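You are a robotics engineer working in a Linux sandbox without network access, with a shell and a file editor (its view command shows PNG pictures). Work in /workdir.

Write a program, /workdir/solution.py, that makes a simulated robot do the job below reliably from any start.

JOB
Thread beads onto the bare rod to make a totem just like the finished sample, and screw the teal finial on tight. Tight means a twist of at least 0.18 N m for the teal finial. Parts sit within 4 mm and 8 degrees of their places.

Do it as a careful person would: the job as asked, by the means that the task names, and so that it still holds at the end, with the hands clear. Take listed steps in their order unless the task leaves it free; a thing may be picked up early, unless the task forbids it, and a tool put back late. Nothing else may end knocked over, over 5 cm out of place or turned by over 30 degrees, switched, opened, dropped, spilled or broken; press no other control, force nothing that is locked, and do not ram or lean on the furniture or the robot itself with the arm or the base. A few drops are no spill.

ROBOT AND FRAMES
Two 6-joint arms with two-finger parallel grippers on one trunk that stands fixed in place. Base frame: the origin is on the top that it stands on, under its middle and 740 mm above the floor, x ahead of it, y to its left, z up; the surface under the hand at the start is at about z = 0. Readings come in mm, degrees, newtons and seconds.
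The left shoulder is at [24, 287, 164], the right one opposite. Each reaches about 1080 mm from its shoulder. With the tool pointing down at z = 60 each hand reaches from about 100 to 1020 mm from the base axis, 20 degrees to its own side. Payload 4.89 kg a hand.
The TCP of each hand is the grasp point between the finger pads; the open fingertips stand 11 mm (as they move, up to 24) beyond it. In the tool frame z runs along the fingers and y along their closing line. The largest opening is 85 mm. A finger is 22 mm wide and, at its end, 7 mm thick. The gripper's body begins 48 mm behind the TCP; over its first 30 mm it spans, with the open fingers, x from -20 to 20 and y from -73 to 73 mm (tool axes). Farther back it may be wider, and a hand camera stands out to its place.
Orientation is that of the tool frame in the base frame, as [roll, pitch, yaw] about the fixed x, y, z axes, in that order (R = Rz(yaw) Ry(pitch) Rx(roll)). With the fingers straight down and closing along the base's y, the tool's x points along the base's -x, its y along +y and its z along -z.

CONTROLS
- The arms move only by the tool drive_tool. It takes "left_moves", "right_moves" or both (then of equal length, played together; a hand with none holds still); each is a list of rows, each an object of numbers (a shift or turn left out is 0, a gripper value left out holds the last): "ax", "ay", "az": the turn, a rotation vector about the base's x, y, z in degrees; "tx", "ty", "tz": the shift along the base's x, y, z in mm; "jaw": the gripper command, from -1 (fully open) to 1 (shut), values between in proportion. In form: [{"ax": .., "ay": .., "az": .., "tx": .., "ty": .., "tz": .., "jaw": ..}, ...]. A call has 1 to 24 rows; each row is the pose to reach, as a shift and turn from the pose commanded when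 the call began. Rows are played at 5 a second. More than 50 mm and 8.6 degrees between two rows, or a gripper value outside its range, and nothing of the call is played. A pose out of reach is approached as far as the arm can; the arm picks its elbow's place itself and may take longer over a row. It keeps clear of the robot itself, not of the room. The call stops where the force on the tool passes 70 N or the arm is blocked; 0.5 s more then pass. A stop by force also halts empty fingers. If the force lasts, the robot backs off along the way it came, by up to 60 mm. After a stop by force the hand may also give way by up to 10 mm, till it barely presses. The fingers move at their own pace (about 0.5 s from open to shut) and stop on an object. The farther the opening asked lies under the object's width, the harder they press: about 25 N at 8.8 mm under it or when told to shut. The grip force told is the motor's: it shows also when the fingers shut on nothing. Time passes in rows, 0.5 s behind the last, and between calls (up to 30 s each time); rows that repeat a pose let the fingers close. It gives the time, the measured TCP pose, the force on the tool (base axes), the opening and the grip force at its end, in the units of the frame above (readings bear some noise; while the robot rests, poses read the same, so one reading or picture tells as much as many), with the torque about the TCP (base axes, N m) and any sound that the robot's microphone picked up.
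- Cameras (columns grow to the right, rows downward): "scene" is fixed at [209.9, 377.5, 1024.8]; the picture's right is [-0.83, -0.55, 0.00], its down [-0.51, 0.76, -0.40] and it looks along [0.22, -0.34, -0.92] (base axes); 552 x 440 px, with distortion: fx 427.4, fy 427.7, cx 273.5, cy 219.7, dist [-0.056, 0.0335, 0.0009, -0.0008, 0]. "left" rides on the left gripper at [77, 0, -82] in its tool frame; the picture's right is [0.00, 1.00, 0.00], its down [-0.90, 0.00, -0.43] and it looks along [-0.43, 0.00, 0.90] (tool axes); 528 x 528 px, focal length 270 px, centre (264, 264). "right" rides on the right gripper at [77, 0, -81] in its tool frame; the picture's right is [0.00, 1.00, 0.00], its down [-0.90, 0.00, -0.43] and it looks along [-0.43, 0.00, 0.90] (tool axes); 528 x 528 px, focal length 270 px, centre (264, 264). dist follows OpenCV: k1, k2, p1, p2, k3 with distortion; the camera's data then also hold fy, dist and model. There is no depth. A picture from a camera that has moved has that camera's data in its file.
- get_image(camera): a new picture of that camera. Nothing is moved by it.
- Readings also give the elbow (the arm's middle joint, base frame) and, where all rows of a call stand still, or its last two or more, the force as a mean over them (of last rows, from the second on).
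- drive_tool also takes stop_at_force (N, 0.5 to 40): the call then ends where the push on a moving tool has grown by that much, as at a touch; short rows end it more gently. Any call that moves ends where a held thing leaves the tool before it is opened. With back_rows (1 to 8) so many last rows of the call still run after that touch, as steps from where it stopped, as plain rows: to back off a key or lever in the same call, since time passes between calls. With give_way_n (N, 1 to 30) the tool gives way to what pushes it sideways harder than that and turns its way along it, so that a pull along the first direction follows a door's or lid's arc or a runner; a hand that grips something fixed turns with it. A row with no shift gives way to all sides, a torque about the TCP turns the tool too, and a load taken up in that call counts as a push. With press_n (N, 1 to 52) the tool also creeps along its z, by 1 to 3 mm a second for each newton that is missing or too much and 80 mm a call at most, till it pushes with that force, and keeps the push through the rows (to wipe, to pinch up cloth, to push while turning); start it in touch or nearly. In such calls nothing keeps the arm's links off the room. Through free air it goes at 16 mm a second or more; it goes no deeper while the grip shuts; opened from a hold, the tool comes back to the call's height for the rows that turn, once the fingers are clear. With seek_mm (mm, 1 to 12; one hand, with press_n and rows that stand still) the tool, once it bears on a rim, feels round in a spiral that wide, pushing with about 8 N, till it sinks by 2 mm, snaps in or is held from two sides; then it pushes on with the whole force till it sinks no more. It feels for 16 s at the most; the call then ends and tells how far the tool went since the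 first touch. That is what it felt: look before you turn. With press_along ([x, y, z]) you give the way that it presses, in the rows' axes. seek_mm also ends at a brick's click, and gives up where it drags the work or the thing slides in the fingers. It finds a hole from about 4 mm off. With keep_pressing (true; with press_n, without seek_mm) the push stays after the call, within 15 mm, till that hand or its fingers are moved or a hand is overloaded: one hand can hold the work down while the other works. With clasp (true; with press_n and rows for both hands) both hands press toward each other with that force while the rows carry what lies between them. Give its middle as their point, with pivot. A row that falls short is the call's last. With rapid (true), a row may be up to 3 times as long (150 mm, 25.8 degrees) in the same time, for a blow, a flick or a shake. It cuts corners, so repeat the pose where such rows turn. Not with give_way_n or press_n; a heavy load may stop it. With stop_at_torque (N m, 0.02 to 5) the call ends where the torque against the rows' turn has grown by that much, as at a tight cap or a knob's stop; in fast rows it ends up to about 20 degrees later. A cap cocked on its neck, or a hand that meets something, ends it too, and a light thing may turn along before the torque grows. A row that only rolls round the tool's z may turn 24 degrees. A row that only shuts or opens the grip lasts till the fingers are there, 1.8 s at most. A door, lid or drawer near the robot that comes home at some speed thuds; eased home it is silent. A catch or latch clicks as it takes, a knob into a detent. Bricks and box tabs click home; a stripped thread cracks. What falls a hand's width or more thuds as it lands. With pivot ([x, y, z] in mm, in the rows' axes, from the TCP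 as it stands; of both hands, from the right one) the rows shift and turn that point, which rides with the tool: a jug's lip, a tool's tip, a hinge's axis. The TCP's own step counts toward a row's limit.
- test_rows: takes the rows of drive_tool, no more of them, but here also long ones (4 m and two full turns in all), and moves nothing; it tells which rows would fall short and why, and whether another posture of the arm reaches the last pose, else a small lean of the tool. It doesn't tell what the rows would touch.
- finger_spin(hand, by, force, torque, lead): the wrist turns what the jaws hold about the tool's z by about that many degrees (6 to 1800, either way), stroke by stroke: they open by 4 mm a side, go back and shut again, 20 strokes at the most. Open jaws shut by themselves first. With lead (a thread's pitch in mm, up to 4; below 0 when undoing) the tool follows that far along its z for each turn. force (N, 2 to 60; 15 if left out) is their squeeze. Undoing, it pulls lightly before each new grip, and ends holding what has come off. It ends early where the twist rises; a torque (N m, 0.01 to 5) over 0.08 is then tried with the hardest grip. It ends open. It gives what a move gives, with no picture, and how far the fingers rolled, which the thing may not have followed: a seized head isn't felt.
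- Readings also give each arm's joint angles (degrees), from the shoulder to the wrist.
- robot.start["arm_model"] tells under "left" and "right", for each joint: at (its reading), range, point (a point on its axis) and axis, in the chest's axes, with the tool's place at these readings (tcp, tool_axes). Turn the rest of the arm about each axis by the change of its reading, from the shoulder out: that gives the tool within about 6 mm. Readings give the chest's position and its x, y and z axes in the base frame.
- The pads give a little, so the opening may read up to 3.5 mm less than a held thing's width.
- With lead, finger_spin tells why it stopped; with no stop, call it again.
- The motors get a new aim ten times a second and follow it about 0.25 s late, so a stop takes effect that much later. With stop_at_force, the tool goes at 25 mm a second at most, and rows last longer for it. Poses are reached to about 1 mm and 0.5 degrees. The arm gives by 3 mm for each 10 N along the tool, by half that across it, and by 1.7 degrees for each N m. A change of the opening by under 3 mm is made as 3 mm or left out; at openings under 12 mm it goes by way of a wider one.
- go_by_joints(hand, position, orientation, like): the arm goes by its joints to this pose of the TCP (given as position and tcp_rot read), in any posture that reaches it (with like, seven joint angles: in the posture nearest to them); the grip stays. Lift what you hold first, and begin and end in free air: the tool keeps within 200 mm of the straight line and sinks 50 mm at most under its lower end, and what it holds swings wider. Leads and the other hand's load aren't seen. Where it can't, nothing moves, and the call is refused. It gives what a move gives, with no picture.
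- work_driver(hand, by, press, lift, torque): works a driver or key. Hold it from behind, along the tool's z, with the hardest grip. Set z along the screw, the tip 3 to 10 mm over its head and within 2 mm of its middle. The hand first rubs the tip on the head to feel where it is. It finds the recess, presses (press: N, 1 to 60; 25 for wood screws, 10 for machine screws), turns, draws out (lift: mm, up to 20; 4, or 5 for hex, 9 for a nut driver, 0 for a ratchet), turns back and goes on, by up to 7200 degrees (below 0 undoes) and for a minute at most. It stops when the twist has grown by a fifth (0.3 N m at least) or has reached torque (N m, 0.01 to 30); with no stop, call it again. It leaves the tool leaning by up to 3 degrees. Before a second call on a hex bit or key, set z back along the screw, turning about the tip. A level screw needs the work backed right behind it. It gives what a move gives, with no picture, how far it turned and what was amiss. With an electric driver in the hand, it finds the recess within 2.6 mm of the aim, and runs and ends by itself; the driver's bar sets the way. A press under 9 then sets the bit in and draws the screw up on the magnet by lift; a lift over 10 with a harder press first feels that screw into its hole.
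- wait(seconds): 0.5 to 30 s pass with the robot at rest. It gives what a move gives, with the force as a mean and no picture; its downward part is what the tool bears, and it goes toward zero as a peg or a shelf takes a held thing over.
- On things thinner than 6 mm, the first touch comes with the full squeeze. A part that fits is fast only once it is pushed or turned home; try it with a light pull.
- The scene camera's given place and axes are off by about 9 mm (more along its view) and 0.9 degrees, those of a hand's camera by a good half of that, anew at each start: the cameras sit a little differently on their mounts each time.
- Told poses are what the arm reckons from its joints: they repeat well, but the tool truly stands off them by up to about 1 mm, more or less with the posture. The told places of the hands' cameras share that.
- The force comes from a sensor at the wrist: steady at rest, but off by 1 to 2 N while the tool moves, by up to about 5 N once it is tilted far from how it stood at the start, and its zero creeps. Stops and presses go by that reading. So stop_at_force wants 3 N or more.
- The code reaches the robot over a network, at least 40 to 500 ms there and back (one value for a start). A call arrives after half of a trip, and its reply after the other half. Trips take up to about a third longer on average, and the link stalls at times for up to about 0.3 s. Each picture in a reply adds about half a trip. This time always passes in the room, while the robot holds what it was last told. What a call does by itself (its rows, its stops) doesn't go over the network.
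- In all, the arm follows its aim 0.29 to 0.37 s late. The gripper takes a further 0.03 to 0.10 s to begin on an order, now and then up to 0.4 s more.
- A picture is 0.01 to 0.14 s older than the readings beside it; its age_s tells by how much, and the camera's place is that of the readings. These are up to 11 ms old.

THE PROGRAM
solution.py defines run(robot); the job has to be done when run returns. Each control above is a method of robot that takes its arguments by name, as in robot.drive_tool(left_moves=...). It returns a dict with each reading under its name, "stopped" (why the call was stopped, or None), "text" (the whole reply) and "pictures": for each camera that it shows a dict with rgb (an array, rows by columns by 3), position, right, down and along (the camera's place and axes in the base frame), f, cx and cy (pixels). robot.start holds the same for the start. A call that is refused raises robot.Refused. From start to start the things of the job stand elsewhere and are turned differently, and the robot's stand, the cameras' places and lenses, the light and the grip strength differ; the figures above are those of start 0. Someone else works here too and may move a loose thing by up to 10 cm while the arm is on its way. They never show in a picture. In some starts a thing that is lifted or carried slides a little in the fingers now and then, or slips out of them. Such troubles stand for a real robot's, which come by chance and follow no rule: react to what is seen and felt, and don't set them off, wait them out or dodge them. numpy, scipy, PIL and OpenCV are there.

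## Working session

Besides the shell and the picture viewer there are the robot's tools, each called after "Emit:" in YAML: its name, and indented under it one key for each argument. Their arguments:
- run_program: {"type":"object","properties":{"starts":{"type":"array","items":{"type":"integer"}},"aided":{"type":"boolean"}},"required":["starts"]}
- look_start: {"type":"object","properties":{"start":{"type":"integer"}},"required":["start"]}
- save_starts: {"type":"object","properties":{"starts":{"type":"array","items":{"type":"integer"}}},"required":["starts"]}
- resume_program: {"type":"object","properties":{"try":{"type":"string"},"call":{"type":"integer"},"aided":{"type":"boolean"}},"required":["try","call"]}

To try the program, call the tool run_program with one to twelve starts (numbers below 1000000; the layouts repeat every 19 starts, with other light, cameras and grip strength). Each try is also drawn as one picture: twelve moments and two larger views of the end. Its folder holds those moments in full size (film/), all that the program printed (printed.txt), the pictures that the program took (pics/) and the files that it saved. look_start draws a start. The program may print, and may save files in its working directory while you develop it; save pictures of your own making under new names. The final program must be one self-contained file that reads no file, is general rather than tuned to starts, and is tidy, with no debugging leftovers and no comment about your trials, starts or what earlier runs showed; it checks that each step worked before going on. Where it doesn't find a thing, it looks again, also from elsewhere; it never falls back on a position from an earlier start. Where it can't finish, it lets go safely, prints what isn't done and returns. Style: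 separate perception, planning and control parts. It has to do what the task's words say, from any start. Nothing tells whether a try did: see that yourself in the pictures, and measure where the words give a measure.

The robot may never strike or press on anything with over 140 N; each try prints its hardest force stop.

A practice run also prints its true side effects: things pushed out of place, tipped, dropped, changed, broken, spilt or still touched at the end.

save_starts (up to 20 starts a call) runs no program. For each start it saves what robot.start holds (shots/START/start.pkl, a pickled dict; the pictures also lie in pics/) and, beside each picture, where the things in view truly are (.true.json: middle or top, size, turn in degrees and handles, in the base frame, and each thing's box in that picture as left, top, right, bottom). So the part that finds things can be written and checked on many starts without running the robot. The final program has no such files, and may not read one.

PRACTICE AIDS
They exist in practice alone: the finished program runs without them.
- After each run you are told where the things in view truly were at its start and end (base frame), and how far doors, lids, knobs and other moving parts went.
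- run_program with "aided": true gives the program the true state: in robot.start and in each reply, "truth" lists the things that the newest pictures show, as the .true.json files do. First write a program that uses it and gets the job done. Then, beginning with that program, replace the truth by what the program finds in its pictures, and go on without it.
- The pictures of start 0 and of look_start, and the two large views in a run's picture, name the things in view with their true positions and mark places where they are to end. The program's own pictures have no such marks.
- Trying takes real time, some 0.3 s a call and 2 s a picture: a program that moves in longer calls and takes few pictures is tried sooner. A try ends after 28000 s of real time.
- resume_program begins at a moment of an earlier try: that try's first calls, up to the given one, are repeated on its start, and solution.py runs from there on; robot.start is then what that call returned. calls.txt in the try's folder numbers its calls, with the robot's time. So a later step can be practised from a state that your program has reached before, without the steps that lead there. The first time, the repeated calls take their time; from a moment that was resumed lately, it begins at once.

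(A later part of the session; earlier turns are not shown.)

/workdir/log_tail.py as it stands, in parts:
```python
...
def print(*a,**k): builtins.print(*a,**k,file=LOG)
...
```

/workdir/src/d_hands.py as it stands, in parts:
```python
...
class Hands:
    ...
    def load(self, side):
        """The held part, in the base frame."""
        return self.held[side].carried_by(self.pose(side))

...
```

Emit:
run_program:
  starts: [39,41,43,47,49,52,56]
  aided: true

```text
start 39: the program ran to its end; ended at 897 s after 352 calls; force stops 0; side effects: none; picture: runs/016_start39/film.png
truly, at the start (base frame, mm): totem foot middle [352.0, 19.0, 155.0], turned -1.0 degrees; blue disc bead middle [473.0, 214.0, 20.0], turned -170.0 degrees; white ring bead middle [384.0, -102.0, 19.0], turned -122.0 degrees; red drum bead middle [187.0, 40.0, 12.0], turned 45.0 degrees; green cone bead middle [216.0, -196.0, 24.0], turned 179.0 degrees; yellow ball bead middle [370.0, 373.0, 26.0], turned 12.0 degrees; white disc bead middle [509.0, -21.0, 20.0], turned -69.0 degrees; black ring bead middle [395.0, 120.0, 19.0], turned 174.0 degrees; green drum bead middle [426.0, -180.0, 24.0], turned -130.0 degrees; orange cone bead middle [341.0, 239.0, 24.0], turned 58.0 degrees; blue ball bead middle [229.0, -15.0, 26.0], turned -88.0 degrees; yellow disc bead middle [494.0, 84.0, 20.0], turned -173.0 degrees; red ring bead middle [331.0, -288.0, 19.0], turned -15.0 degrees; teal finial middle [332.0, -178.0, 26.0], turned -7.0 degrees; finished sample totem middle [652.0, -147.0, 177.0], turned -97.0 degrees; blue drum bead middle [275.0, -190.0, 24.0], turned -90.0 degrees
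truly, at the end (base frame, mm): totem foot middle [352.0, 19.0, 155.0], turned -2.0 degrees; blue disc bead middle [352.0, 19.0, 51.0], turned 159.0 degrees; white ring bead middle [352.0, 19.0, 66.0], turned -114.0 degrees; red drum bead middle [352.0, 20.0, 85.0], turned 52.0 degrees; green cone bead middle [352.0, 20.0, 109.0], turned 155.0 degrees; yellow ball bead middle [352.0, 20.0, 135.0], turned 105.0 degrees; white disc bead middle [352.0, 19.0, 156.0], turned -73.0 degrees; black ring bead middle [352.0, 20.0, 170.0], turned 160.0 degrees; green drum bead middle [352.0, 19.0, 189.0], turned -145.0 degrees; orange cone bead middle [352.0, 19.0, 213.0], turned 64.0 degrees; blue ball bead middle [351.0, 19.0, 239.0], turned -131.0 degrees; yellow disc bead middle [352.0, 19.0, 261.0], turned -177.0 degrees; red ring bead middle [351.0, 19.0, 275.0], turned 159.0 degrees; teal finial middle [352.0, 19.0, 306.0], turned 6.0 degrees
0.00 0.00 0.11 0.12 0.11 0.10 0.12 0.14 0.13 0.13 0.14 0.15 0.17 0.16 0.16 0.17 0.38 The finial took a twist of 0.38 N m.
The totem matches the sample.
calls 352 time 897.4
seeks 0 presses 0

start 41: the program ran to its end; ended at 1371 s after 621 calls; force stops 0; side effects: none; picture: runs/016_start41/film.png
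truly, at the start (base frame, mm): totem foot middle [321.0, 3.0, 155.0], turned -8.0 degrees; blue disc bead middle [465.0, 209.0, 20.0], turned 87.0 degrees; white ring bead middle [493.0, 139.0, 19.0], turned -96.0 degrees; red drum bead middle [224.0, 115.0, 24.0], turned -4.0 degrees; green cone bead middle [225.0, -304.0, 24.0], turned -74.0 degrees; yellow ball bead middle [454.0, 445.0, 14.0], turned 99.0 degrees; white disc bead middle [359.0, -138.0, 20.0], turned -31.0 degrees; black ring bead middle [476.0, 51.0, 19.0], turned -49.0 degrees; green drum bead middle [449.0, -174.0, 24.0], turned -69.0 degrees; orange cone bead middle [371.0, 234.0, 24.0], turned -89.0 degrees; blue ball bead middle [200.0, -112.0, 14.0], turned 20.0 degrees; yellow disc bead middle [373.0, 144.0, 20.0], turned -89.0 degrees; red ring bead middle [327.0, -304.0, 19.0], turned 164.0 degrees; teal finial middle [498.0, -33.0, 26.0], turned 26.0 degrees; finished sample totem middle [647.0, -142.0, 177.0], turned -80.0 degrees; blue drum bead middle [281.0, -198.0, 24.0], turned -89.0 degrees
truly, at the end (base frame, mm): totem foot middle [321.0, 3.0, 155.0], turned -11.0 degrees; blue disc bead middle [320.0, 3.0, 51.0], turned 60.0 degrees; white ring bead middle [322.0, 3.0, 66.0], turned -27.0 degrees; red drum bead middle [321.0, 3.0, 85.0], turned 9.0 degrees; green cone bead middle [321.0, 4.0, 109.0], turned -161.0 degrees; yellow ball bead middle [322.0, 3.0, 135.0], turned 179.0 degrees; white disc bead middle [322.0, 4.0, 156.0], turned -31.0 degrees; black ring bead middle [321.0, 3.0, 170.0], turned -69.0 degrees; green drum bead middle [322.0, 3.0, 189.0], turned -50.0 degrees; orange cone bead middle [321.0, 2.0, 213.0], turned -119.0 degrees; blue ball bead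 middle [321.0, 3.0, 239.0], turned -21.0 degrees; yellow disc bead middle [321.0, 3.0, 261.0], turned -111.0 degrees; red ring bead middle [320.0, 3.0, 275.0], turned -36.0 degrees; teal finial middle [321.0, 3.0, 306.0], turned 152.0 degrees
Trouble: the blue disc has left the right hand.
Trouble: the white ring has left the left hand.
.09 0.13 0.11 0.14 0.15 0.11 0.08 0.08 0.09 0.09 0.11 0.11 0.13 0.14 0.10 0.06 0.06 0.10 0.12 0.11 0.15 0.11 0.09 The finial took a twist of 0.16 N m.
Not done: the finial is not tight.
calls 621 time 1371.2
seeks 0 presses 0

start 43: the program ran to its end; ended at 872 s after 275 calls; force stops 0; side effects: totem finial is still touched; picture: runs/016_start43/film.png
truly, at the start (base frame, mm): totem foot middle [394.0, 10.0, 155.0], turned 86.0 degrees; blue disc bead middle [498.0, 240.0, 20.0], turned 129.0 degrees; white ring bead middle [490.0, -130.0, 19.0], turned 87.0 degrees; red drum bead middle [272.0, -40.0, 24.0], turned -47.0 degrees; green cone bead middle [304.0, -281.0, 24.0], turned -92.0 degrees; yellow ball bead middle [347.0, 428.0, 19.0], turned -171.0 degrees; white disc bead middle [365.0, -100.0, 20.0], turned -89.0 degrees; black ring bead middle [459.0, 153.0, 19.0], turned -89.0 degrees; green drum bead middle [479.0, -186.0, 24.0], turned -175.0 degrees; orange cone bead middle [356.0, 240.0, 24.0], turned -89.0 degrees; blue ball bead middle [174.0, -69.0, 14.0], turned 144.0 degrees; yellow disc bead middle [348.0, 156.0, 20.0], turned 49.0 degrees; red ring bead middle [476.0, -316.0, 19.0], turned 159.0 degrees; teal finial middle [368.0, -190.0, 36.0], turned 91.0 degrees; finished sample totem middle [643.0, -202.0, 177.0], turned -81.0 degrees; bead board middle [362.0,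 25.0, 6.0], turned -89.0 degrees
truly, at the end (base frame, mm): totem foot middle [380.0, -430.0, 310.0], turned -93.0 degrees; blue disc bead middle [379.0, -430.0, 206.0], turned -130.0 degrees; white ring bead middle [379.0, -431.0, 220.0], turned -133.0 degrees; red drum bead middle [378.0, -430.0, 239.0], turned 114.0 degrees; green cone bead middle [379.0, -431.0, 263.0], turned -92.0 degrees; yellow ball bead middle [379.0, -429.0, 289.0], turned -47.0 degrees; white disc bead middle [380.0, -431.0, 311.0], turned 112.0 degrees; black ring bead middle [381.0, -430.0, 325.0], turned 82.0 degrees; green drum bead middle [379.0, -430.0, 344.0], turned 87.0 degrees; orange cone bead middle [381.0, -429.0, 368.0], turned 82.0 degrees; blue ball bead middle [381.0, -431.0, 394.0], turned -65.0 degrees; yellow disc bead middle [380.0, -429.0, 416.0], turned -139.0 degrees; red ring bead middle [381.0, -429.0, 430.0], turned 31.0 degrees; teal finial middle [381.0, -429.0, 463.0], turned -93.0 degrees
in hand: diff [10.9, 0.0, -7.0] 11 deg agree 0.74 SLID | prior err [-0.2, 0.3, 0.2] fit err [-11.1, -0.4, 7.1] tilt 0
Trouble: the finial did not run down its thread.
Trouble: no clear way to a free spot.
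Trouble: no clear way to a free spot.
Trouble: no clear way to a free spot.
Trouble: no clear way to a free spot.
Trouble: no clear way to a free spot.
Stopped: a step failed again and again.
Not done: the finial is not tight.
calls 275 time 871.5
seeks 0 presses 1

start 47: the program ran to its end; ended at 991 s after 333 calls; force stops 0; side effects: none; picture: runs/016_start47/film.png
truly, at the start (base frame, mm): totem foot middle [375.0, 75.0, 155.0], turned -90.0 degrees; blue disc bead middle [505.0, 185.0, 20.0], turned -168.0 degrees; white ring bead middle [503.0, 97.0, 19.0], turned -61.0 degrees; red drum bead middle [182.0, 84.0, 12.0], turned 15.0 degrees; green cone bead middle [188.0, -141.0, 12.0], turned -42.0 degrees; yellow ball bead middle [506.0, 367.0, 26.0], turned -157.0 degrees; white disc bead middle [421.0, 196.0, 20.0], turned -9.0 degrees; black ring bead middle [515.0, 18.0, 19.0], turned -66.0 degrees; green drum bead middle [472.0, -71.0, 24.0], turned -174.0 degrees; orange cone bead middle [343.0, 294.0, 24.0], turned -171.0 degrees; blue ball bead middle [308.0, -78.0, 26.0], turned 86.0 degrees; yellow disc bead middle [340.0, 189.0, 20.0], turned 77.0 degrees; red ring bead middle [497.0, -252.0, 19.0], turned 101.0 degrees; teal finial middle [389.0, -126.0, 26.0], turned -178.0 degrees; finished sample totem middle [643.0, -78.0, 177.0], turned -75.0 degrees; blue drum bead middle [275.0, -140.0, 24.0], turned -90.0 degrees
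truly, at the end (base frame, mm): totem foot middle [444.0, -84.0, 155.0], turned -129.0 degrees; blue disc bead middle [444.0, -85.0, 52.0], turned 139.0 degrees; white ring bead middle [444.0, -85.0, 66.0], turned -105.0 degrees; red drum bead middle [443.0, -85.0, 85.0], turned -14.0 degrees; green cone bead middle [443.0, -84.0, 109.0], turned -110.0 degrees; yellow ball bead middle [443.0, -84.0, 135.0], turned 125.0 degrees; white disc bead middle [443.0, -84.0, 156.0], turned -60.0 degrees; black ring bead middle [443.0, -84.0, 171.0], turned -156.0 degrees; green drum bead middle [443.0, -84.0, 190.0], turned 168.0 degrees; orange cone bead middle [443.0, -84.0, 214.0], turned 150.0 degrees; blue ball bead middle [443.0, -84.0, 240.0], turned -33.0 degrees; yellow disc bead middle [443.0, -84.0, 261.0], turned -61.0 degrees; red ring bead middle [443.0, -84.0, 276.0], turned 40.0 degrees; teal finial middle [444.0, -84.0, 308.0], turned -96.0 degrees; finished sample totem middle [643.0, -78.0, 177.0], turned -75.0 degrees
Trouble: the blue ball is not where it was seen.
in hand: diff [-1.2, 0.0, 2.2] 1 deg agree 1.00 SLID | prior err [-0.1, -0.3, -0.4] fit err [-2.1, 0.9, -1.4] tilt 0
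in hand: diff [12.0, 0.0, -9.6] 4 deg agree 0.77 SLID | prior err [0.5, -0.5, -2.4] fit err [-11.8, 0.2, 7.0] tilt 0
Trouble: the finial did not run down its thread.
Trouble: no clear way to a free spot.
Trouble: no clear way to a free spot.
Trouble: no clear way to a free spot.
Trouble: no clear way to a free spot.
Trouble: no clear way to a free spot.
Stopped: a step failed again and again.
ool] {} stopped in row 8 (right hand): the held thing left the tool; the commanded pose is now the measured one ['heard: thud'] [446.6, -128.2, 449.9]
Not done: the finial is not tight.
calls 333 time 990.8
seeks 0 presses 0

start 49: the program ran to its end; ended at 922 s after 373 calls; force stops 0; side effects: none; picture: runs/016_start49/film.png
truly, at the start (base frame, mm): totem foot middle [375.0, 25.0, 155.0], turned -90.0 degrees; blue disc bead middle [508.0, 33.0, 20.0], turned 114.0 degrees; white ring bead middle [399.0, -97.0, 19.0], turned -105.0 degrees; red drum bead middle [238.0, 65.0, 24.0], turned 78.0 degrees; green cone bead middle [200.0, -329.0, 19.0], turned 16.0 degrees; yellow ball bead middle [520.0, 305.0, 26.0], turned 157.0 degrees; white disc bead middle [320.0, -93.0, 20.0], turned 36.0 degrees; black ring bead middle [490.0, -167.0, 19.0], turned -3.0 degrees; green drum bead middle [505.0, -43.0, 24.0], turned 99.0 degrees; orange cone bead middle [459.0, 221.0, 24.0], turned 37.0 degrees; blue ball bead middle [238.0, 134.0, 26.0], turned 26.0 degrees; yellow disc bead middle [488.0, 131.0, 20.0], turned -135.0 degrees; red ring bead middle [407.0, -357.0, 14.0], turned -140.0 degrees; teal finial middle [378.0, -164.0, 26.0], turned -4.0 degrees; finished sample totem middle [641.0, -157.0, 177.0], turned -80.0 degrees; bead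 board middle [375.0, 25.0, 6.0], turned -90.0 degrees
truly, at the end (base frame, mm): totem foot middle [375.0, 25.0, 155.0], turned -91.0 degrees; blue disc bead middle [376.0, 26.0, 51.0], turned 13.0 degrees; white ring bead middle [375.0, 26.0, 66.0], turned -98.0 degrees; red drum bead middle [376.0, 25.0, 85.0], turned 47.0 degrees; green cone bead middle [376.0, 26.0, 109.0], turned -98.0 degrees; yellow ball bead middle [376.0, 26.0, 135.0], turned 114.0 degrees; white disc bead middle [376.0, 26.0, 156.0], turned 43.0 degrees; black ring bead middle [376.0, 26.0, 170.0], turned 84.0 degrees; green drum bead middle [375.0, 26.0, 189.0], turned 105.0 degrees; orange cone bead middle [375.0, 25.0, 213.0], turned 3.0 degrees; blue ball bead middle [375.0, 26.0, 239.0], turned 41.0 degrees; yellow disc bead middle [375.0, 25.0, 261.0], turned -148.0 degrees; red ring bead middle [375.0, 26.0, 275.0], turned 26.0 degrees; teal finial middle [375.0, 25.0, 306.0], turned 175.0 degrees
Trouble: the yellow ball is not where it was seen.
-0.02 -0.02 0.11 0.13 0.13 0.15 0.15 0.14 0.16 0.19 0.17 0.57 The finial took a twist of 0.59 N m.
The totem matches the sample.
calls 373 time 921.8
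seeks 0 presses 0

start 52: the program ran to its end; ended at 998 s after 440 calls; force stops 0; side effects: none; picture: runs/016_start52/film.png
truly, at the start (base frame, mm): totem foot middle [353.0, 77.0, 155.0], turned 175.0 degrees; blue disc bead middle [475.0, 290.0, 20.0], turned -90.0 degrees; white ring bead middle [512.0, -19.0, 19.0], turned -109.0 degrees; green cone bead middle [241.0, -304.0, 21.0], turned -101.0 degrees; yellow ball bead middle [323.0, 419.0, 26.0], turned 159.0 degrees; white disc bead middle [391.0, -81.0, 20.0], turned 121.0 degrees; black ring bead middle [495.0, 229.0, 19.0], turned 92.0 degrees; green drum bead middle [463.0, -89.0, 24.0], turned -40.0 degrees; orange cone bead middle [375.0, 290.0, 24.0], turned -90.0 degrees; blue ball bead middle [188.0, -48.0, 14.0], turned -148.0 degrees; yellow disc bead middle [375.0, 200.0, 20.0], turned -90.0 degrees; red ring bead middle [365.0, -279.0, 19.0], turned 127.0 degrees; teal finial middle [473.0, 107.0, 26.0], turned -39.0 degrees; finished sample totem middle [639.0, -163.0, 177.0], turned -102.0 degrees; blue drum bead middle [275.0, -140.0, 24.0], turned -90.0 degrees; bead board middle [375.0, 75.0, 6.0], turned -90.0 degrees
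truly, at the end (base frame, mm): totem foot middle [353.0, 77.0, 155.0], turned 174.0 degrees; blue disc bead middle [353.0, 77.0, 51.0], turned -122.0 degrees; white ring bead middle [353.0, 77.0, 66.0], turned -108.0 degrees; red drum bead middle [353.0, 77.0, 85.0], turned -151.0 degrees; green cone bead middle [353.0, 78.0, 109.0], turned 90.0 degrees; yellow ball bead middle [353.0, 78.0, 135.0], turned -112.0 degrees; white disc bead middle [353.0, 78.0, 156.0], turned 126.0 degrees; black ring bead middle [352.0, 77.0, 170.0], turned 50.0 degrees; green drum bead middle [353.0, 77.0, 189.0], turned -55.0 degrees; orange cone bead middle [353.0, 77.0, 213.0], turned -114.0 degrees; blue ball bead middle [353.0, 77.0, 239.0], turned -165.0 degrees; yellow disc bead middle [353.0, 77.0, 261.0], turned -117.0 degrees; red ring bead middle [353.0, 77.0, 275.0], turned 142.0 degrees; teal finial middle [353.0, 77.0, 306.0], turned 137.0 degrees
Trouble: the black ring has left the left hand.
tool] {} stopped in row 7 (right hand): the held thing left the tool; the commanded pose is now the measured one ['heard: thud'] [447.1, 170.0, 236.2]
Trouble: the yellow disc has left the right hand.
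0.00 0.00 0.13 0.13 0.14 0.15 0.15 0.15 0.16 0.17 0.16 0.17 0.12 0.13 0.11 0.18 0.19 0.18 0.35 The finial took a twist of 0.35 N m.
The totem matches the sample.
calls 440 time 997.6
seeks 0 presses 0

start 56: the program ran to its end; ended at 828 s after 354 calls; force stops 0; side effects: none; picture: runs/016_start56/film.png
truly, at the start (base frame, mm): totem foot middle [262.0, 88.0, 155.0], turned 172.0 degrees; blue disc bead middle [434.0, 237.0, 20.0], turned 86.0 degrees; white ring bead middle [465.0, -148.0, 19.0], turned 70.0 degrees; red drum bead middle [145.0, -93.0, 15.0], turned 101.0 degrees; green cone bead middle [153.0, -262.0, 20.0], turned -68.0 degrees; yellow ball bead middle [268.0, 305.0, 26.0], turned -13.0 degrees; white disc bead middle [284.0, -96.0, 20.0], turned -159.0 degrees; black ring bead middle [447.0, 84.0, 19.0], turned 98.0 degrees; green drum bead middle [449.0, -20.0, 24.0], turned 56.0 degrees; orange cone bead middle [325.0, 240.0, 24.0], turned -90.0 degrees; blue ball bead middle [136.0, -18.0, 14.0], turned -155.0 degrees; yellow disc bead middle [389.0, 152.0, 20.0], turned -90.0 degrees; red ring bead middle [457.0, -235.0, 19.0], turned -134.0 degrees; teal finial middle [356.0, -149.0, 26.0], turned -81.0 degrees; finished sample totem middle [579.0, -108.0, 177.0], turned -91.0 degrees; bead board middle [325.0, 25.0, 6.0], turned -90.0 degrees
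truly, at the end (base frame, mm): totem foot middle [262.0, 88.0, 155.0], turned 171.0 degrees; blue disc bead middle [262.0, 89.0, 51.0], turned 55.0 degrees; white ring bead middle [263.0, 89.0, 66.0], turned 149.0 degrees; red drum bead middle [262.0, 89.0, 85.0], turned 151.0 degrees; green cone bead middle [263.0, 89.0, 109.0], turned 162.0 degrees; yellow ball bead middle [262.0, 88.0, 135.0], turned 64.0 degrees; white disc bead middle [263.0, 89.0, 156.0], turned -174.0 degrees; black ring bead middle [263.0, 88.0, 170.0], turned 125.0 degrees; green drum bead middle [263.0, 88.0, 189.0], turned 132.0 degrees; orange cone bead middle [262.0, 89.0, 213.0], turned -104.0 degrees; blue ball bead middle [263.0, 89.0, 239.0], turned -169.0 degrees; yellow disc bead middle [263.0, 88.0, 261.0], turned -94.0 degrees; red ring bead middle [263.0, 88.0, 275.0], turned -88.0 degrees; teal finial middle [262.0, 88.0, 306.0], turned -121.0 degrees
-0.01 -0.01 0.16 0.11 0.11 0.13 0.14 0.13 0.14 0.14 0.16 0.18 0.17 0.18 0.15 0.53 The finial took a twist of 0.54 N m.
The totem matches the sample.
calls 354 time 827.9
seeks 0 presses 0
```

```bash
cd /workdir; for n in 41 43 47; do echo "== $n"; grep -A14 "picked teal finial [a-z]* lean -\?0 " runs/016_start$n/log.txt | grep -v "look from" | sed 's/; the commanded pose is now the measured one//' | cut -c1-420 | head -14; done; python - <<'E'
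import pickle,glob
for run in sorted(glob.glob('/workdir/runs/01[256]_*')):
    S=pickle.load(open(run+'/shots.pkl','rb'))
    print(run[-11:],[(s['tag'][:5],s['T']['teal finial']['yaw'],s['T']['teal finial']['centre'][2]) for s in S if s['name']=='teal finial' and s['tag']=='has_slid' or s['tag']=='check_totem'][-5:-2], S[-1]['last']['right_grasp_force'],[l.split('grip')[1].strip() for l in open(run+'/log.txt') if 'picked teal' in l] if '012' not in run else '')
E
```

```text
== 41
[342 t=805] picked teal finial left lean 0 held [-0.4, 0.0, 5.3] gap 32.5 grip 22.4
    in hand: diff [0.0, 0.0, -0.1] 0 deg agree 0.45  | prior err [0.4, 0.0, -0.4] fit err [0.4, 0.0, -0.3] tilt 0
    lower -> -0.0 F [0.1, 0.7, -0.3]
      [348 finger_spin] {'hand': 'left', 'by': 720, 'force': 20, 'torque': 0.25, 'lead': 1.25} None [] [321.7, 2.6, 315.6]
      [349 finger_spin] {'hand': 'left', 'by': 720, 'force': 20, 'torque': 0.25, 'lead': 1.25} None [] [322.0, 2.8, 312.6]
      [350 finger_spin] {'hand': 'left', 'by': 720, 'force': 20, 'torque': 0.25, 'lead': 1.25} None [] [322.0, 3.1, 309.5]
      [351 finger_spin] {'hand': 'left', 'by': 720, 'force': 20, 'torque': 0.25, 'lead': 1.25} the twist at the wrist rose to the torque asked for [] [322.1, 3.1, 309.7]
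    in hand: diff [0.8, 0.0, -2.4] 0 deg agree 0.48  | prior err [0.8, -0.4, -1.4] fit err [1.1, 0.4, 1.0] tilt 0
0.03 0.02 0.14 0.14 0.16 0.16 0.15 0.15 0.14 0.14 0.15 0.14 0.09 0.16 0.08 0.10 0.13 0.17 0.10 0.14 0.10 0.07 0.05 0.11 0.13 0.16 0.15 0.18 0.13 0.11 0.09 0.11 -0.01 0.00 0.11 0.11 0.13 0.11 0.16 0.08 0.08 0.09 0.13 0.11 0.14 0.15 0.11 0.08 0.08 0.09 0.09 0.11 0.11 0.13 0.14 0.10 0.06 0.06 0.10 0.12 0.11 0.15 0.11 0.09 The finial took a twist of 0.16 N m.
    read [(71, 13), (70, 13), (68, 13), (68, 12), (66, 12)]
Not done: the finial is not tight.
calls 621 time 1371.2
== 43
[258 t=615] picked teal finial right lean 0 held [-0.0, 0.0, 6.1] gap 32.6 grip 43.5
    in hand: diff [-3.5, 0.0, 3.1] 7 deg agree 0.58  | prior err [0.1, -0.3, -0.4] fit err [-3.2, 0.9, -3.5] tilt 0
    lower -> -0.2 F [-0.6, 0.7, -0.4]
      [264 finger_spin] {'hand': 'right', 'by': 720, 'force': 20, 'torque': 0.25, 'lead': 1.25} None [] [394.2, 10.1, 316.7]
      [265 finger_spin] {'hand': 'right', 'by': 720, 'force': 20, 'torque': 0.25, 'lead': 1.25} None [] [393.6, 10.4, 314.7]
      [266 finger_spin] {'hand': 'right', 'by': 720, 'force': 20, 'torque': 0.25, 'lead': 1.25} None [] [393.5, 10.5, 311.9]
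      [267 finger_spin] {'hand': 'right', 'by': 720, 'force': 20, 'torque': 0.25, 'lead': 1.25} the twist at the wrist rose to the torque asked for [] [393.7, 10.4, 312.1]
    in hand: diff [10.9, 0.0, -7.0] 11 deg agree 0.74 SLID | prior err [-0.2, 0.3, 0.2] fit err [-11.1, -0.4, 7.1] tilt 0
      [270 finger_spin] {'hand': 'right', 'by': -1800, 'force': 30, 'lead': -1.25} None [] [393.9, 10.1, 315.4]
Trouble: the finial did not run down its thread.
Trouble: no clear way to a free spot.
Trouble: no clear way to a free spot.
Trouble: no clear way to a free spot.
Trouble: no clear way to a free spot.
== 47
[316 t=722] picked teal finial right lean -0 held [-0.2, 0.0, 6.2] gap 32.6 grip 20.7
    in hand: diff [-2.6, 0.0, 3.0] 3 deg agree 0.66  | prior err [0.1, -0.9, -0.6] fit err [2.6, -0.1, -3.6] tilt 0
    lower -> 0.2 F [-0.2, 2.2, 0.5]
      [322 finger_spin] {'hand': 'right', 'by': 720, 'force': 20, 'torque': 0.25, 'lead': 1.25} None [] [375.0, 74.6, 317.7]
      [323 finger_spin] {'hand': 'right', 'by': 720, 'force': 20, 'torque': 0.25, 'lead': 1.25} None [] [375.1, 74.6, 313.9]
      [324 finger_spin] {'hand': 'right', 'by': 720, 'force': 20, 'torque': 0.25, 'lead': 1.25} None [] [375.1, 74.8, 310.2]
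      [325 finger_spin] {'hand': 'right', 'by': 720, 'force': 20, 'torque': 0.25, 'lead': 1.25} the twist at the wrist rose to the torque asked for [] [375.1, 74.6, 309.6]
    in hand: diff [12.0, 0.0, -9.6] 4 deg agree 0.77 SLID | prior err [0.5, -0.5, -2.4] fit err [-11.8, 0.2, 7.0] tilt 0
      [328 finger_spin] {'hand': 'right', 'by': -1800, 'force': 30, 'lead': -1.25} None [] [375.1, 74.3, 312.1]
Trouble: the finial did not run down its thread.
Trouble: no clear way to a free spot.
Trouble: no clear way to a free spot.
Trouble: no clear way to a free spot.
Trouble: no clear way to a free spot.
012_start19 [('has_s', 121.0, 329.0), ('has_s', 85.0, 306.0), ('check', 16.0, 306.0)] 0.0 
012_start26 [] 0.0 
015_start21 [('has_s', -11.0, 329.0), ('has_s', -44.0, 306.0), ('check', -122.0, 306.0)] 0.0 ['22.8', '23.2']
015_start26 [('has_s', -29.0, 329.0), ('has_s', -58.0, 306.0), ('check', -128.0, 306.0)] 0.1 ['33.9', '33.7']
015_start27 [('has_s', -30.0, 328.0), ('has_s', -66.0, 306.0), ('check', -136.0, 306.0)] 0.0 ['25.1', '25.3']
015_start29 [('has_s', -59.0, 329.0), ('has_s', -97.0, 306.0), ('check', -164.0, 306.0)] 0.0 ['28.5', '28.5', '29.0']
016_start39 [('has_s', 109.0, 328.0), ('has_s', 74.0, 306.0), ('check', 6.0, 306.0)] 0.0 ['33.8', '32.7']
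016_start41 [('has_s', -111.0, 329.0), ('has_s', -145.0, 306.0), ('check', 152.0, 306.0)] 0.1 ['23.3', '22.4']
016_start43 [] 42.9 ['43.5']
016_start47 [('has_s', -168.0, 86.0), ('has_s', -49.0, 94.0)] 21.5 ['21.8', '22.3', '20.7']
016_start49 [('has_s', -81.0, 328.0), ('has_s', -136.0, 306.0), ('check', 175.0, 306.0)] 0.0 ['34.1', '35.7']
016_start52 [('has_s', -118.0, 328.0), ('has_s', -157.0, 306.0), ('check', 137.0, 306.0)] 0.1 ['38.7', '38.8']
016_start56 [('has_s', -20.0, 329.0), ('has_s', -55.0, 306.0), ('check', -121.0, 306.0)] 0.0 ['40.7', '40.9']
```

```bash
cd /workdir && wc -l src/*.py && cat src/a_base.py && cat src/d_hands.py
```

```text
  254 src/a_base.py
  531 src/b_perception.py
  469 src/c_plan.py
  118 src/d_hands.py
  378 src/e_job.py
 1750 total
"""Thread beads onto the bare rod to copy the sample totem, then screw the finial on tight.

Lengths are in mm, angles in degrees and forces in N; places are in the robot's base frame.
The file has four parts: the kit and shared geometry, perception, planning and control.
"""
import heapq
import itertools
from collections import Counter
from contextlib import contextmanager, suppress
from dataclasses import dataclass, field, replace

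import cv2
import numpy as np
from scipy.ndimage import binary_fill_holes, distance_transform_edt, median_filter
from scipy.optimize import least_squares, linear_sum_assignment
from scipy.spatial.distance import cdist
from scipy.spatial.transform import Rotation

# =====================================================================================
# The kit and shared geometry
# =====================================================================================

UP = np.array([0.0, 0.0, 1.0])
SIDES = ("left", "right")


@dataclass(frozen=True)
class Shape:
    """A turned part: its outline as (radius, height) corners, and the height to grip it at.

    A part that is held crosswise is let go at the lying tilt; from there a cone settles onto its base.
    """
    name: str
    outline: tuple
    grip_height: float
    reversible: bool = True
    lying_tilt: float = 90.0

    @property
    def radius(self):
        return max(r for r, _ in self.outline)

    @property
    def height(self):
        return self.outline[-1][1]


DISC = Shape("disc", ((14.0, 0), (26.9, 0.8), (28.2, 3.3), (28.2, 11.7), (26.9, 14.2), (14.0, 15)), 7.5)
RING = Shape("ring", ((17.3, 0), (19.8, 2.4), (19.8, 11.6), (17.3, 14)), 7.0)
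DRUM = Shape("drum", ((13.4, 0), (15.2, 1.7), (15.2, 22.3), (13.4, 24)), 12.0)
BALL = Shape("ball", ((13.0, 0), (18.1, 3.5), (19.6, 8.6), (19.6, 19.4), (18.1, 24.5), (13.0, 28)), 14.0)
CONE = Shape("cone", ((21.7, 0), (24.8, 2.4), (24.8, 10.5), (12.0, 24)), 5.5, False, 62.0)
FINIAL = Shape("finial", ((12.4, 0), (16.0, 5.9), (16.0, 20.8), (12.6, 30.4), (1.1, 47)), 15.5, False, 106.0)
FOOT = Shape("foot", ((58.0, 0), (60.0, 2.0), (60.0, 14.0), (26.0, 32)), 0.0, False)
BEAD_SHAPES = (DISC, RING, DRUM, BALL, CONE)
ROD_RADIUS = 3.9
ROD_HEIGHT = 286.0
BOARD_SIZE = np.array([320.0, 740.0, 12.0])
FINIAL_COLOUR = "teal"
FULL_OPENING = 85.0
PAD_HALF_WIDTH = 11.0
LENS = np.array([77.0, 0.0, -82.0])


def unit(v):
    return v / np.linalg.norm(v, axis=-1, keepdims=True)


def turn(rotation_vector):
    """The matrix (or matrices) of a rotation vector in degrees."""
    return Rotation.from_rotvec(rotation_vector, degrees=True).as_matrix()


def turn_between(start, end):
    """The rotation vector that takes one frame to another."""
    return Rotation.from_matrix(end @ np.swapaxes(start, -1, -2)).as_rotvec(degrees=True)


def angle_between(a, b):
    return np.degrees(np.arccos(np.clip(np.sum(unit(a) * unit(b), axis=-1), -1, 1)))


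def shortest_turn(a, b):
    """The smallest rotation that takes direction a to direction b."""
    return Rotation.align_vectors([b], [a])[0].as_matrix()


def cross_axes(axis):
    """Two directions square to an axis; the first points as far down as it can."""
    first = axis * axis[2] - UP
    first = unit(first) if np.linalg.norm(first) > 1e-3 else np.array([1.0, 0.0, 0.0])
    first = unit(first - axis * (first @ axis))
    return first, np.cross(axis, first)


def heading(degrees):
    """The level direction (or directions) at an angle from the base's x."""
    angle = np.radians(degrees)
    return np.stack([np.cos(angle), np.sin(angle), np.zeros_like(angle)], axis=-1)


def grid(*values):
    return np.array(list(itertools.product(*values)), dtype=float)


def fingertip(opening):
    """How far the fingertips stand beyond the TCP; the fingers swing on 57 mm links."""
    return np.sqrt(57.15 ** 2 - (opening / 2 - 5.0) ** 2) - 32.1


def hand_outline(opening):
    """Points on the hand in the tool frame, each with the distance it has to keep."""
    tip, half = fingertip(opening), opening / 2
    rim = heading(np.arange(0, 360, 30)) * 38 - 99 * UP
    mirrored = [
        (grid((-11, 0, 11), (half, half + 7), (tip,)), 0.6),
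        (grid((-11, 0, 11), (half, half + 13), (tip - 7, tip - 18, tip - 32)), 1.5),
        (grid((-15, 0, 15), (half + 14, half + 32), (tip - 44,)), 3.0),
        (grid((-20, 20), (half + 12,), (tip - 52,)), 3.0),
        (grid((-14, 14), (half / 2 + 52,), (tip / 2 - 56,)), 4.0),
        (grid((-20, 20), (48, 71), (-70, -98)), 4.0),
        (grid((-20, 0, 20), (8, 26), (-48,)), 3.0),
    ]
    groups = mirrored + [(points * [1, -1, 1], keep) for points, keep in mirrored] + [
        (grid((-54,), (-17, -8, 0, 8, 17), (-81, -118)), 4.0),
        (np.array([(x, y, z) for x, z in ((89, -82), (99, -103), (65, -94)) for y in (-14, 0, 14)]), 4.0),
        (rim, 4.0),
        (grid((0,), (0,), np.arange(-125, -276, -25)), 48.0),
    ]
    return (np.concatenate([points for points, _ in groups]),
            np.concatenate([np.full(len(points), keep) for points, keep in groups]))


@dataclass(frozen=True, eq=False)
class Pose:
    """A place and a frame, whose columns are its axes."""
    place: np.ndarray
    frame: np.ndarray

    def shifted(self, shift):
        return Pose(self.place + shift, self.frame)


@dataclass(eq=False)
class Part:
    """A bead, the finial or a foot; its axis runs from its underside to its top."""
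    colour: str
    shape: Shape
    centre: np.ndarray
    axis: np.ndarray

    @property
    def kind(self):
        return self.colour, self.shape

    @property
    def name(self):
        return f"{self.colour} {self.shape.name}"

    @property
    def tilt(self):
        return float(angle_between(self.axis, UP))

    @property
    def bottom(self):
        return self.surface()[:, 2].min()

    def at_height(self, height):
        return self.centre + self.axis * (height - self.shape.height / 2)

    def circle(self, radius, height, count):
        first, second = cross_axes(self.axis)
        ring = heading(np.arange(count) * 360.0 / count)
        return self.at_height(height) + radius * (ring[:, :1] * first + ring[:, 1:2] * second)

    def surface(self, count=48):
        return np.concatenate([self.circle(r, h, count) for r, h in self.shape.outline])

    def relative_to(self, pose):
        return replace(self, centre=(self.centre - pose.place) @ pose.frame, axis=self.axis @ pose.frame)

    def carried_by(self, pose):
        return replace(self, centre=pose.place + pose.frame @ self.centre, axis=pose.frame @ self.axis)


def standing(colour, shape, place, level):
    """A part that stands upright on a surface at the given level."""
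    return Part(colour, shape, np.array([place[0], place[1], level + shape.height / 2]), UP)


@dataclass
class Board:
    centre: np.ndarray
    yaw: float

    def beyond_edges(self, points):
        """How far points lie outside the two pairs of edges, seen from above."""
        axes = heading(np.array([self.yaw, self.yaw + 90.0]))[:, :2]
        return np.abs((points[..., :2] - self.centre) @ axes.T) - BOARD_SIZE[:2] / 2

    def level(self, points):
        """The height of what lies under points: the board or the table."""
        return np.where(self.beyond_edges(points).max(axis=-1) < 0, BOARD_SIZE[2], 0.0)

    def distance(self, points):
        """The signed distance from points to the board and the table."""
        edges = self.beyond_edges(points)
        x, y, z = edges[..., 0], edges[..., 1], points[..., 2] - BOARD_SIZE[2]
        outside = np.sqrt(np.maximum(x, 0) ** 2 + np.maximum(y, 0) ** 2 + np.maximum(z, 0) ** 2)
        return np.minimum(outside + np.minimum(np.maximum(np.maximum(x, y), z), 0), points[..., 2])


@dataclass
class Heaps:
    """Soft clutter on the table, as a map of how far each cell lies inside it."""
    corner: np.ndarray
    step: float
    depth: np.ndarray

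    def distance(self, points):
        """About how far points are from the heaps, taken as steep mounds."""
        cells = np.clip(np.rint((points[..., :2] - self.corner) / self.step), 0, np.subtract(self.depth.shape, 1))
        inside, z = self.depth[cells[..., 0].astype(int), cells[..., 1].astype(int)], points[..., 2]
        return np.maximum(np.maximum(-inside, (z - 20 - 1.5 * inside) / 1.8), z - 135)


@dataclass
class Scene:
    """What is known of the table."""
    board: Board = None
    foot: Part = None
    sample: Part = None
    heaps: Heaps = None
    loose: list = field(default_factory=list)
    stack: list = field(default_factory=list)

    @property
    def rod_tip(self):
        return self.foot.at_height(ROD_HEIGHT)

    @property
    def stack_top(self):
        return self.foot.at_height(FOOT.height + sum(shape.height for _, shape in self.stack))

    def threaded(self):
        """The beads on the rod, as parts."""
        levels = self.foot.at_height(FOOT.height)[2] + np.cumsum([0] + [s.height for _, s in self.stack])
        return [standing(*kind, self.foot.centre, level) for kind, level in zip(self.stack, levels)]


class Trouble(Exception):
    """A step did not work; the message says what was seen or felt."""


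# =====================================================================================
# Control: moving the hands, and the steps of the job
# =====================================================================================


class Slipped(Trouble):
    """A held part has left the fingers."""


class Hands:
    """Turns poses into rows for the robot and keeps track of its readings."""
    ROWS_PER_CALL = 24
    ROW_SHIFT = 44.0
    ROW_TURN = 7.7

    def __init__(self, robot):
        self.robot = robot
        self.joints = {}
        self.opening = dict.fromkeys(SIDES, FULL_OPENING)
        self.held = dict.fromkeys(SIDES)
        self.take_in(robot.start)
        self.aim = {side: self.pose(side) for side in SIDES}

    def take_in(self, reading):
        self.reading = reading
        for side in SIDES:
            self.joints[side] = np.array(reading[f"{side}_joint angles"])[Arm.MOVING]

    def pose(self, side):
        frame = Rotation.from_euler("xyz", self.reading[f"{side}_tcp_rot"], degrees=True).as_matrix()
        return Pose(np.array(self.reading[f"{side}_position"], dtype=float), frame)

    def gap(self, side):
        return self.reading[f"{side}_finger_gap"]

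    def grip(self, side):
        return self.reading[f"{side}_grasp_force"]

    def twist(self, side):
        """The torque about the vertical at the wrist, as a mean over a few readings."""
        return np.mean([self.robot.wait(seconds=0.5)[f"{side}_wrist_torque"][2] for _ in range(3)])

    def load(self, side):
        """The held part, in the base frame."""
        return self.held[side].carried_by(self.pose(side))

    def holds(self, side, shape):
        return -5.0 < self.gap(side) - 2 * shape.radius < 3.5

    def rows(self, side, poses):
        """Rows for as many of the poses as one call can take."""
        aim, rows, before = self.aim[side], [], np.zeros(3)
        for pose in poses[:self.ROWS_PER_CALL]:
            rotation = turn_between(aim.frame, pose.frame)
            if rows and np.linalg.norm(rotation - before) > self.ROW_TURN + 0.8:
                break
            values = np.concatenate([pose.place - aim.place, rotation, [1 - 2 * self.opening[side] / FULL_OPENING]])
            rows.append(dict(zip(("tx", "ty", "tz", "ax", "ay", "az", "jaw"), map(float, values))))
            before = rotation
        return rows

    def play(self, side, poses, **options):
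        """Moves through closely spaced poses; tells whether a touch that was asked for ended the move."""
        while poses:
            rows = self.rows(side, poses)
            self.take_in(self.robot.drive_tool(**{f"{side}_moves": rows}, **options))
            goal, poses = poses[len(rows) - 1], poses[len(rows):]
            pose, stopped = self.pose(side), self.reading["stopped"]
            short = (np.linalg.norm(pose.place - goal.place) > 5
                     or np.linalg.norm(turn_between(pose.frame, goal.frame)) > 3)
            self.aim[side] = pose if stopped or short or "press_n" in options else goal
            if self.held[side] is not None:
                self.check_hold(side, stopped)
            if stopped and options:
                return True
            if stopped or (short and "press_n" not in options):
                raise Trouble(f"the {side} hand fell short: {stopped or 'it did not reach the pose'}")
        return False

    def check_hold(self, side, stopped):
        held = self.held[side]
        if stopped:
            self.take_in(self.robot.wait(seconds=0.5))
        if self.gap(side) < 1.4 * held.shape.radius:
            self.held[side] = None
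            raise Slipped(f"the {held.name} has left the {side} hand")

    def line(self, side, goal, step=ROW_SHIFT, settle=0, **options):
        """Moves straight to a pose and stays there for some rows."""
        start = self.aim[side]
        shift, rotation = goal.place - start.place, turn_between(start.frame, goal.frame)
        count = int(np.ceil(max(np.linalg.norm(shift) / step, np.linalg.norm(rotation) / self.ROW_TURN, 1)))
        poses = [Pose(start.place + share * shift, turn(share * rotation) @ start.frame)
                 for share in np.arange(1, count + 1) / count]
        return self.play(side, poses + [goal] * settle, **options)

    def shift(self, side, shift, **options):
        return self.line(side, self.aim[side].shifted(shift), **options)

    def swivel(self, side, degrees):
        """Turns a hand about the vertical through its TCP."""
        aim = self.aim[side]
        self.line(side, Pose(aim.place, turn(degrees * UP) @ aim.frame), settle=1)

    def set_opening(self, side, opening):
        if opening > 0:
            self.held[side] = None
        self.opening[side] = min(opening, FULL_OPENING)
        self.play(side, [self.aim[side]] * 2)

    def press_down(self, side, force, **options):
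        self.play(side, [self.aim[side]] * 3, press_n=force, press_along=[0, 0, -1], **options)

    def spin(self, side, degrees, **options):
        """Turns the held part stroke by stroke; tells whether the twist has ended that."""
        self.take_in(self.robot.finger_spin(hand=side, by=degrees, **options))
        self.aim[side] = self.pose(side)
        return "twist" in (self.reading["stopped"] or "")
```

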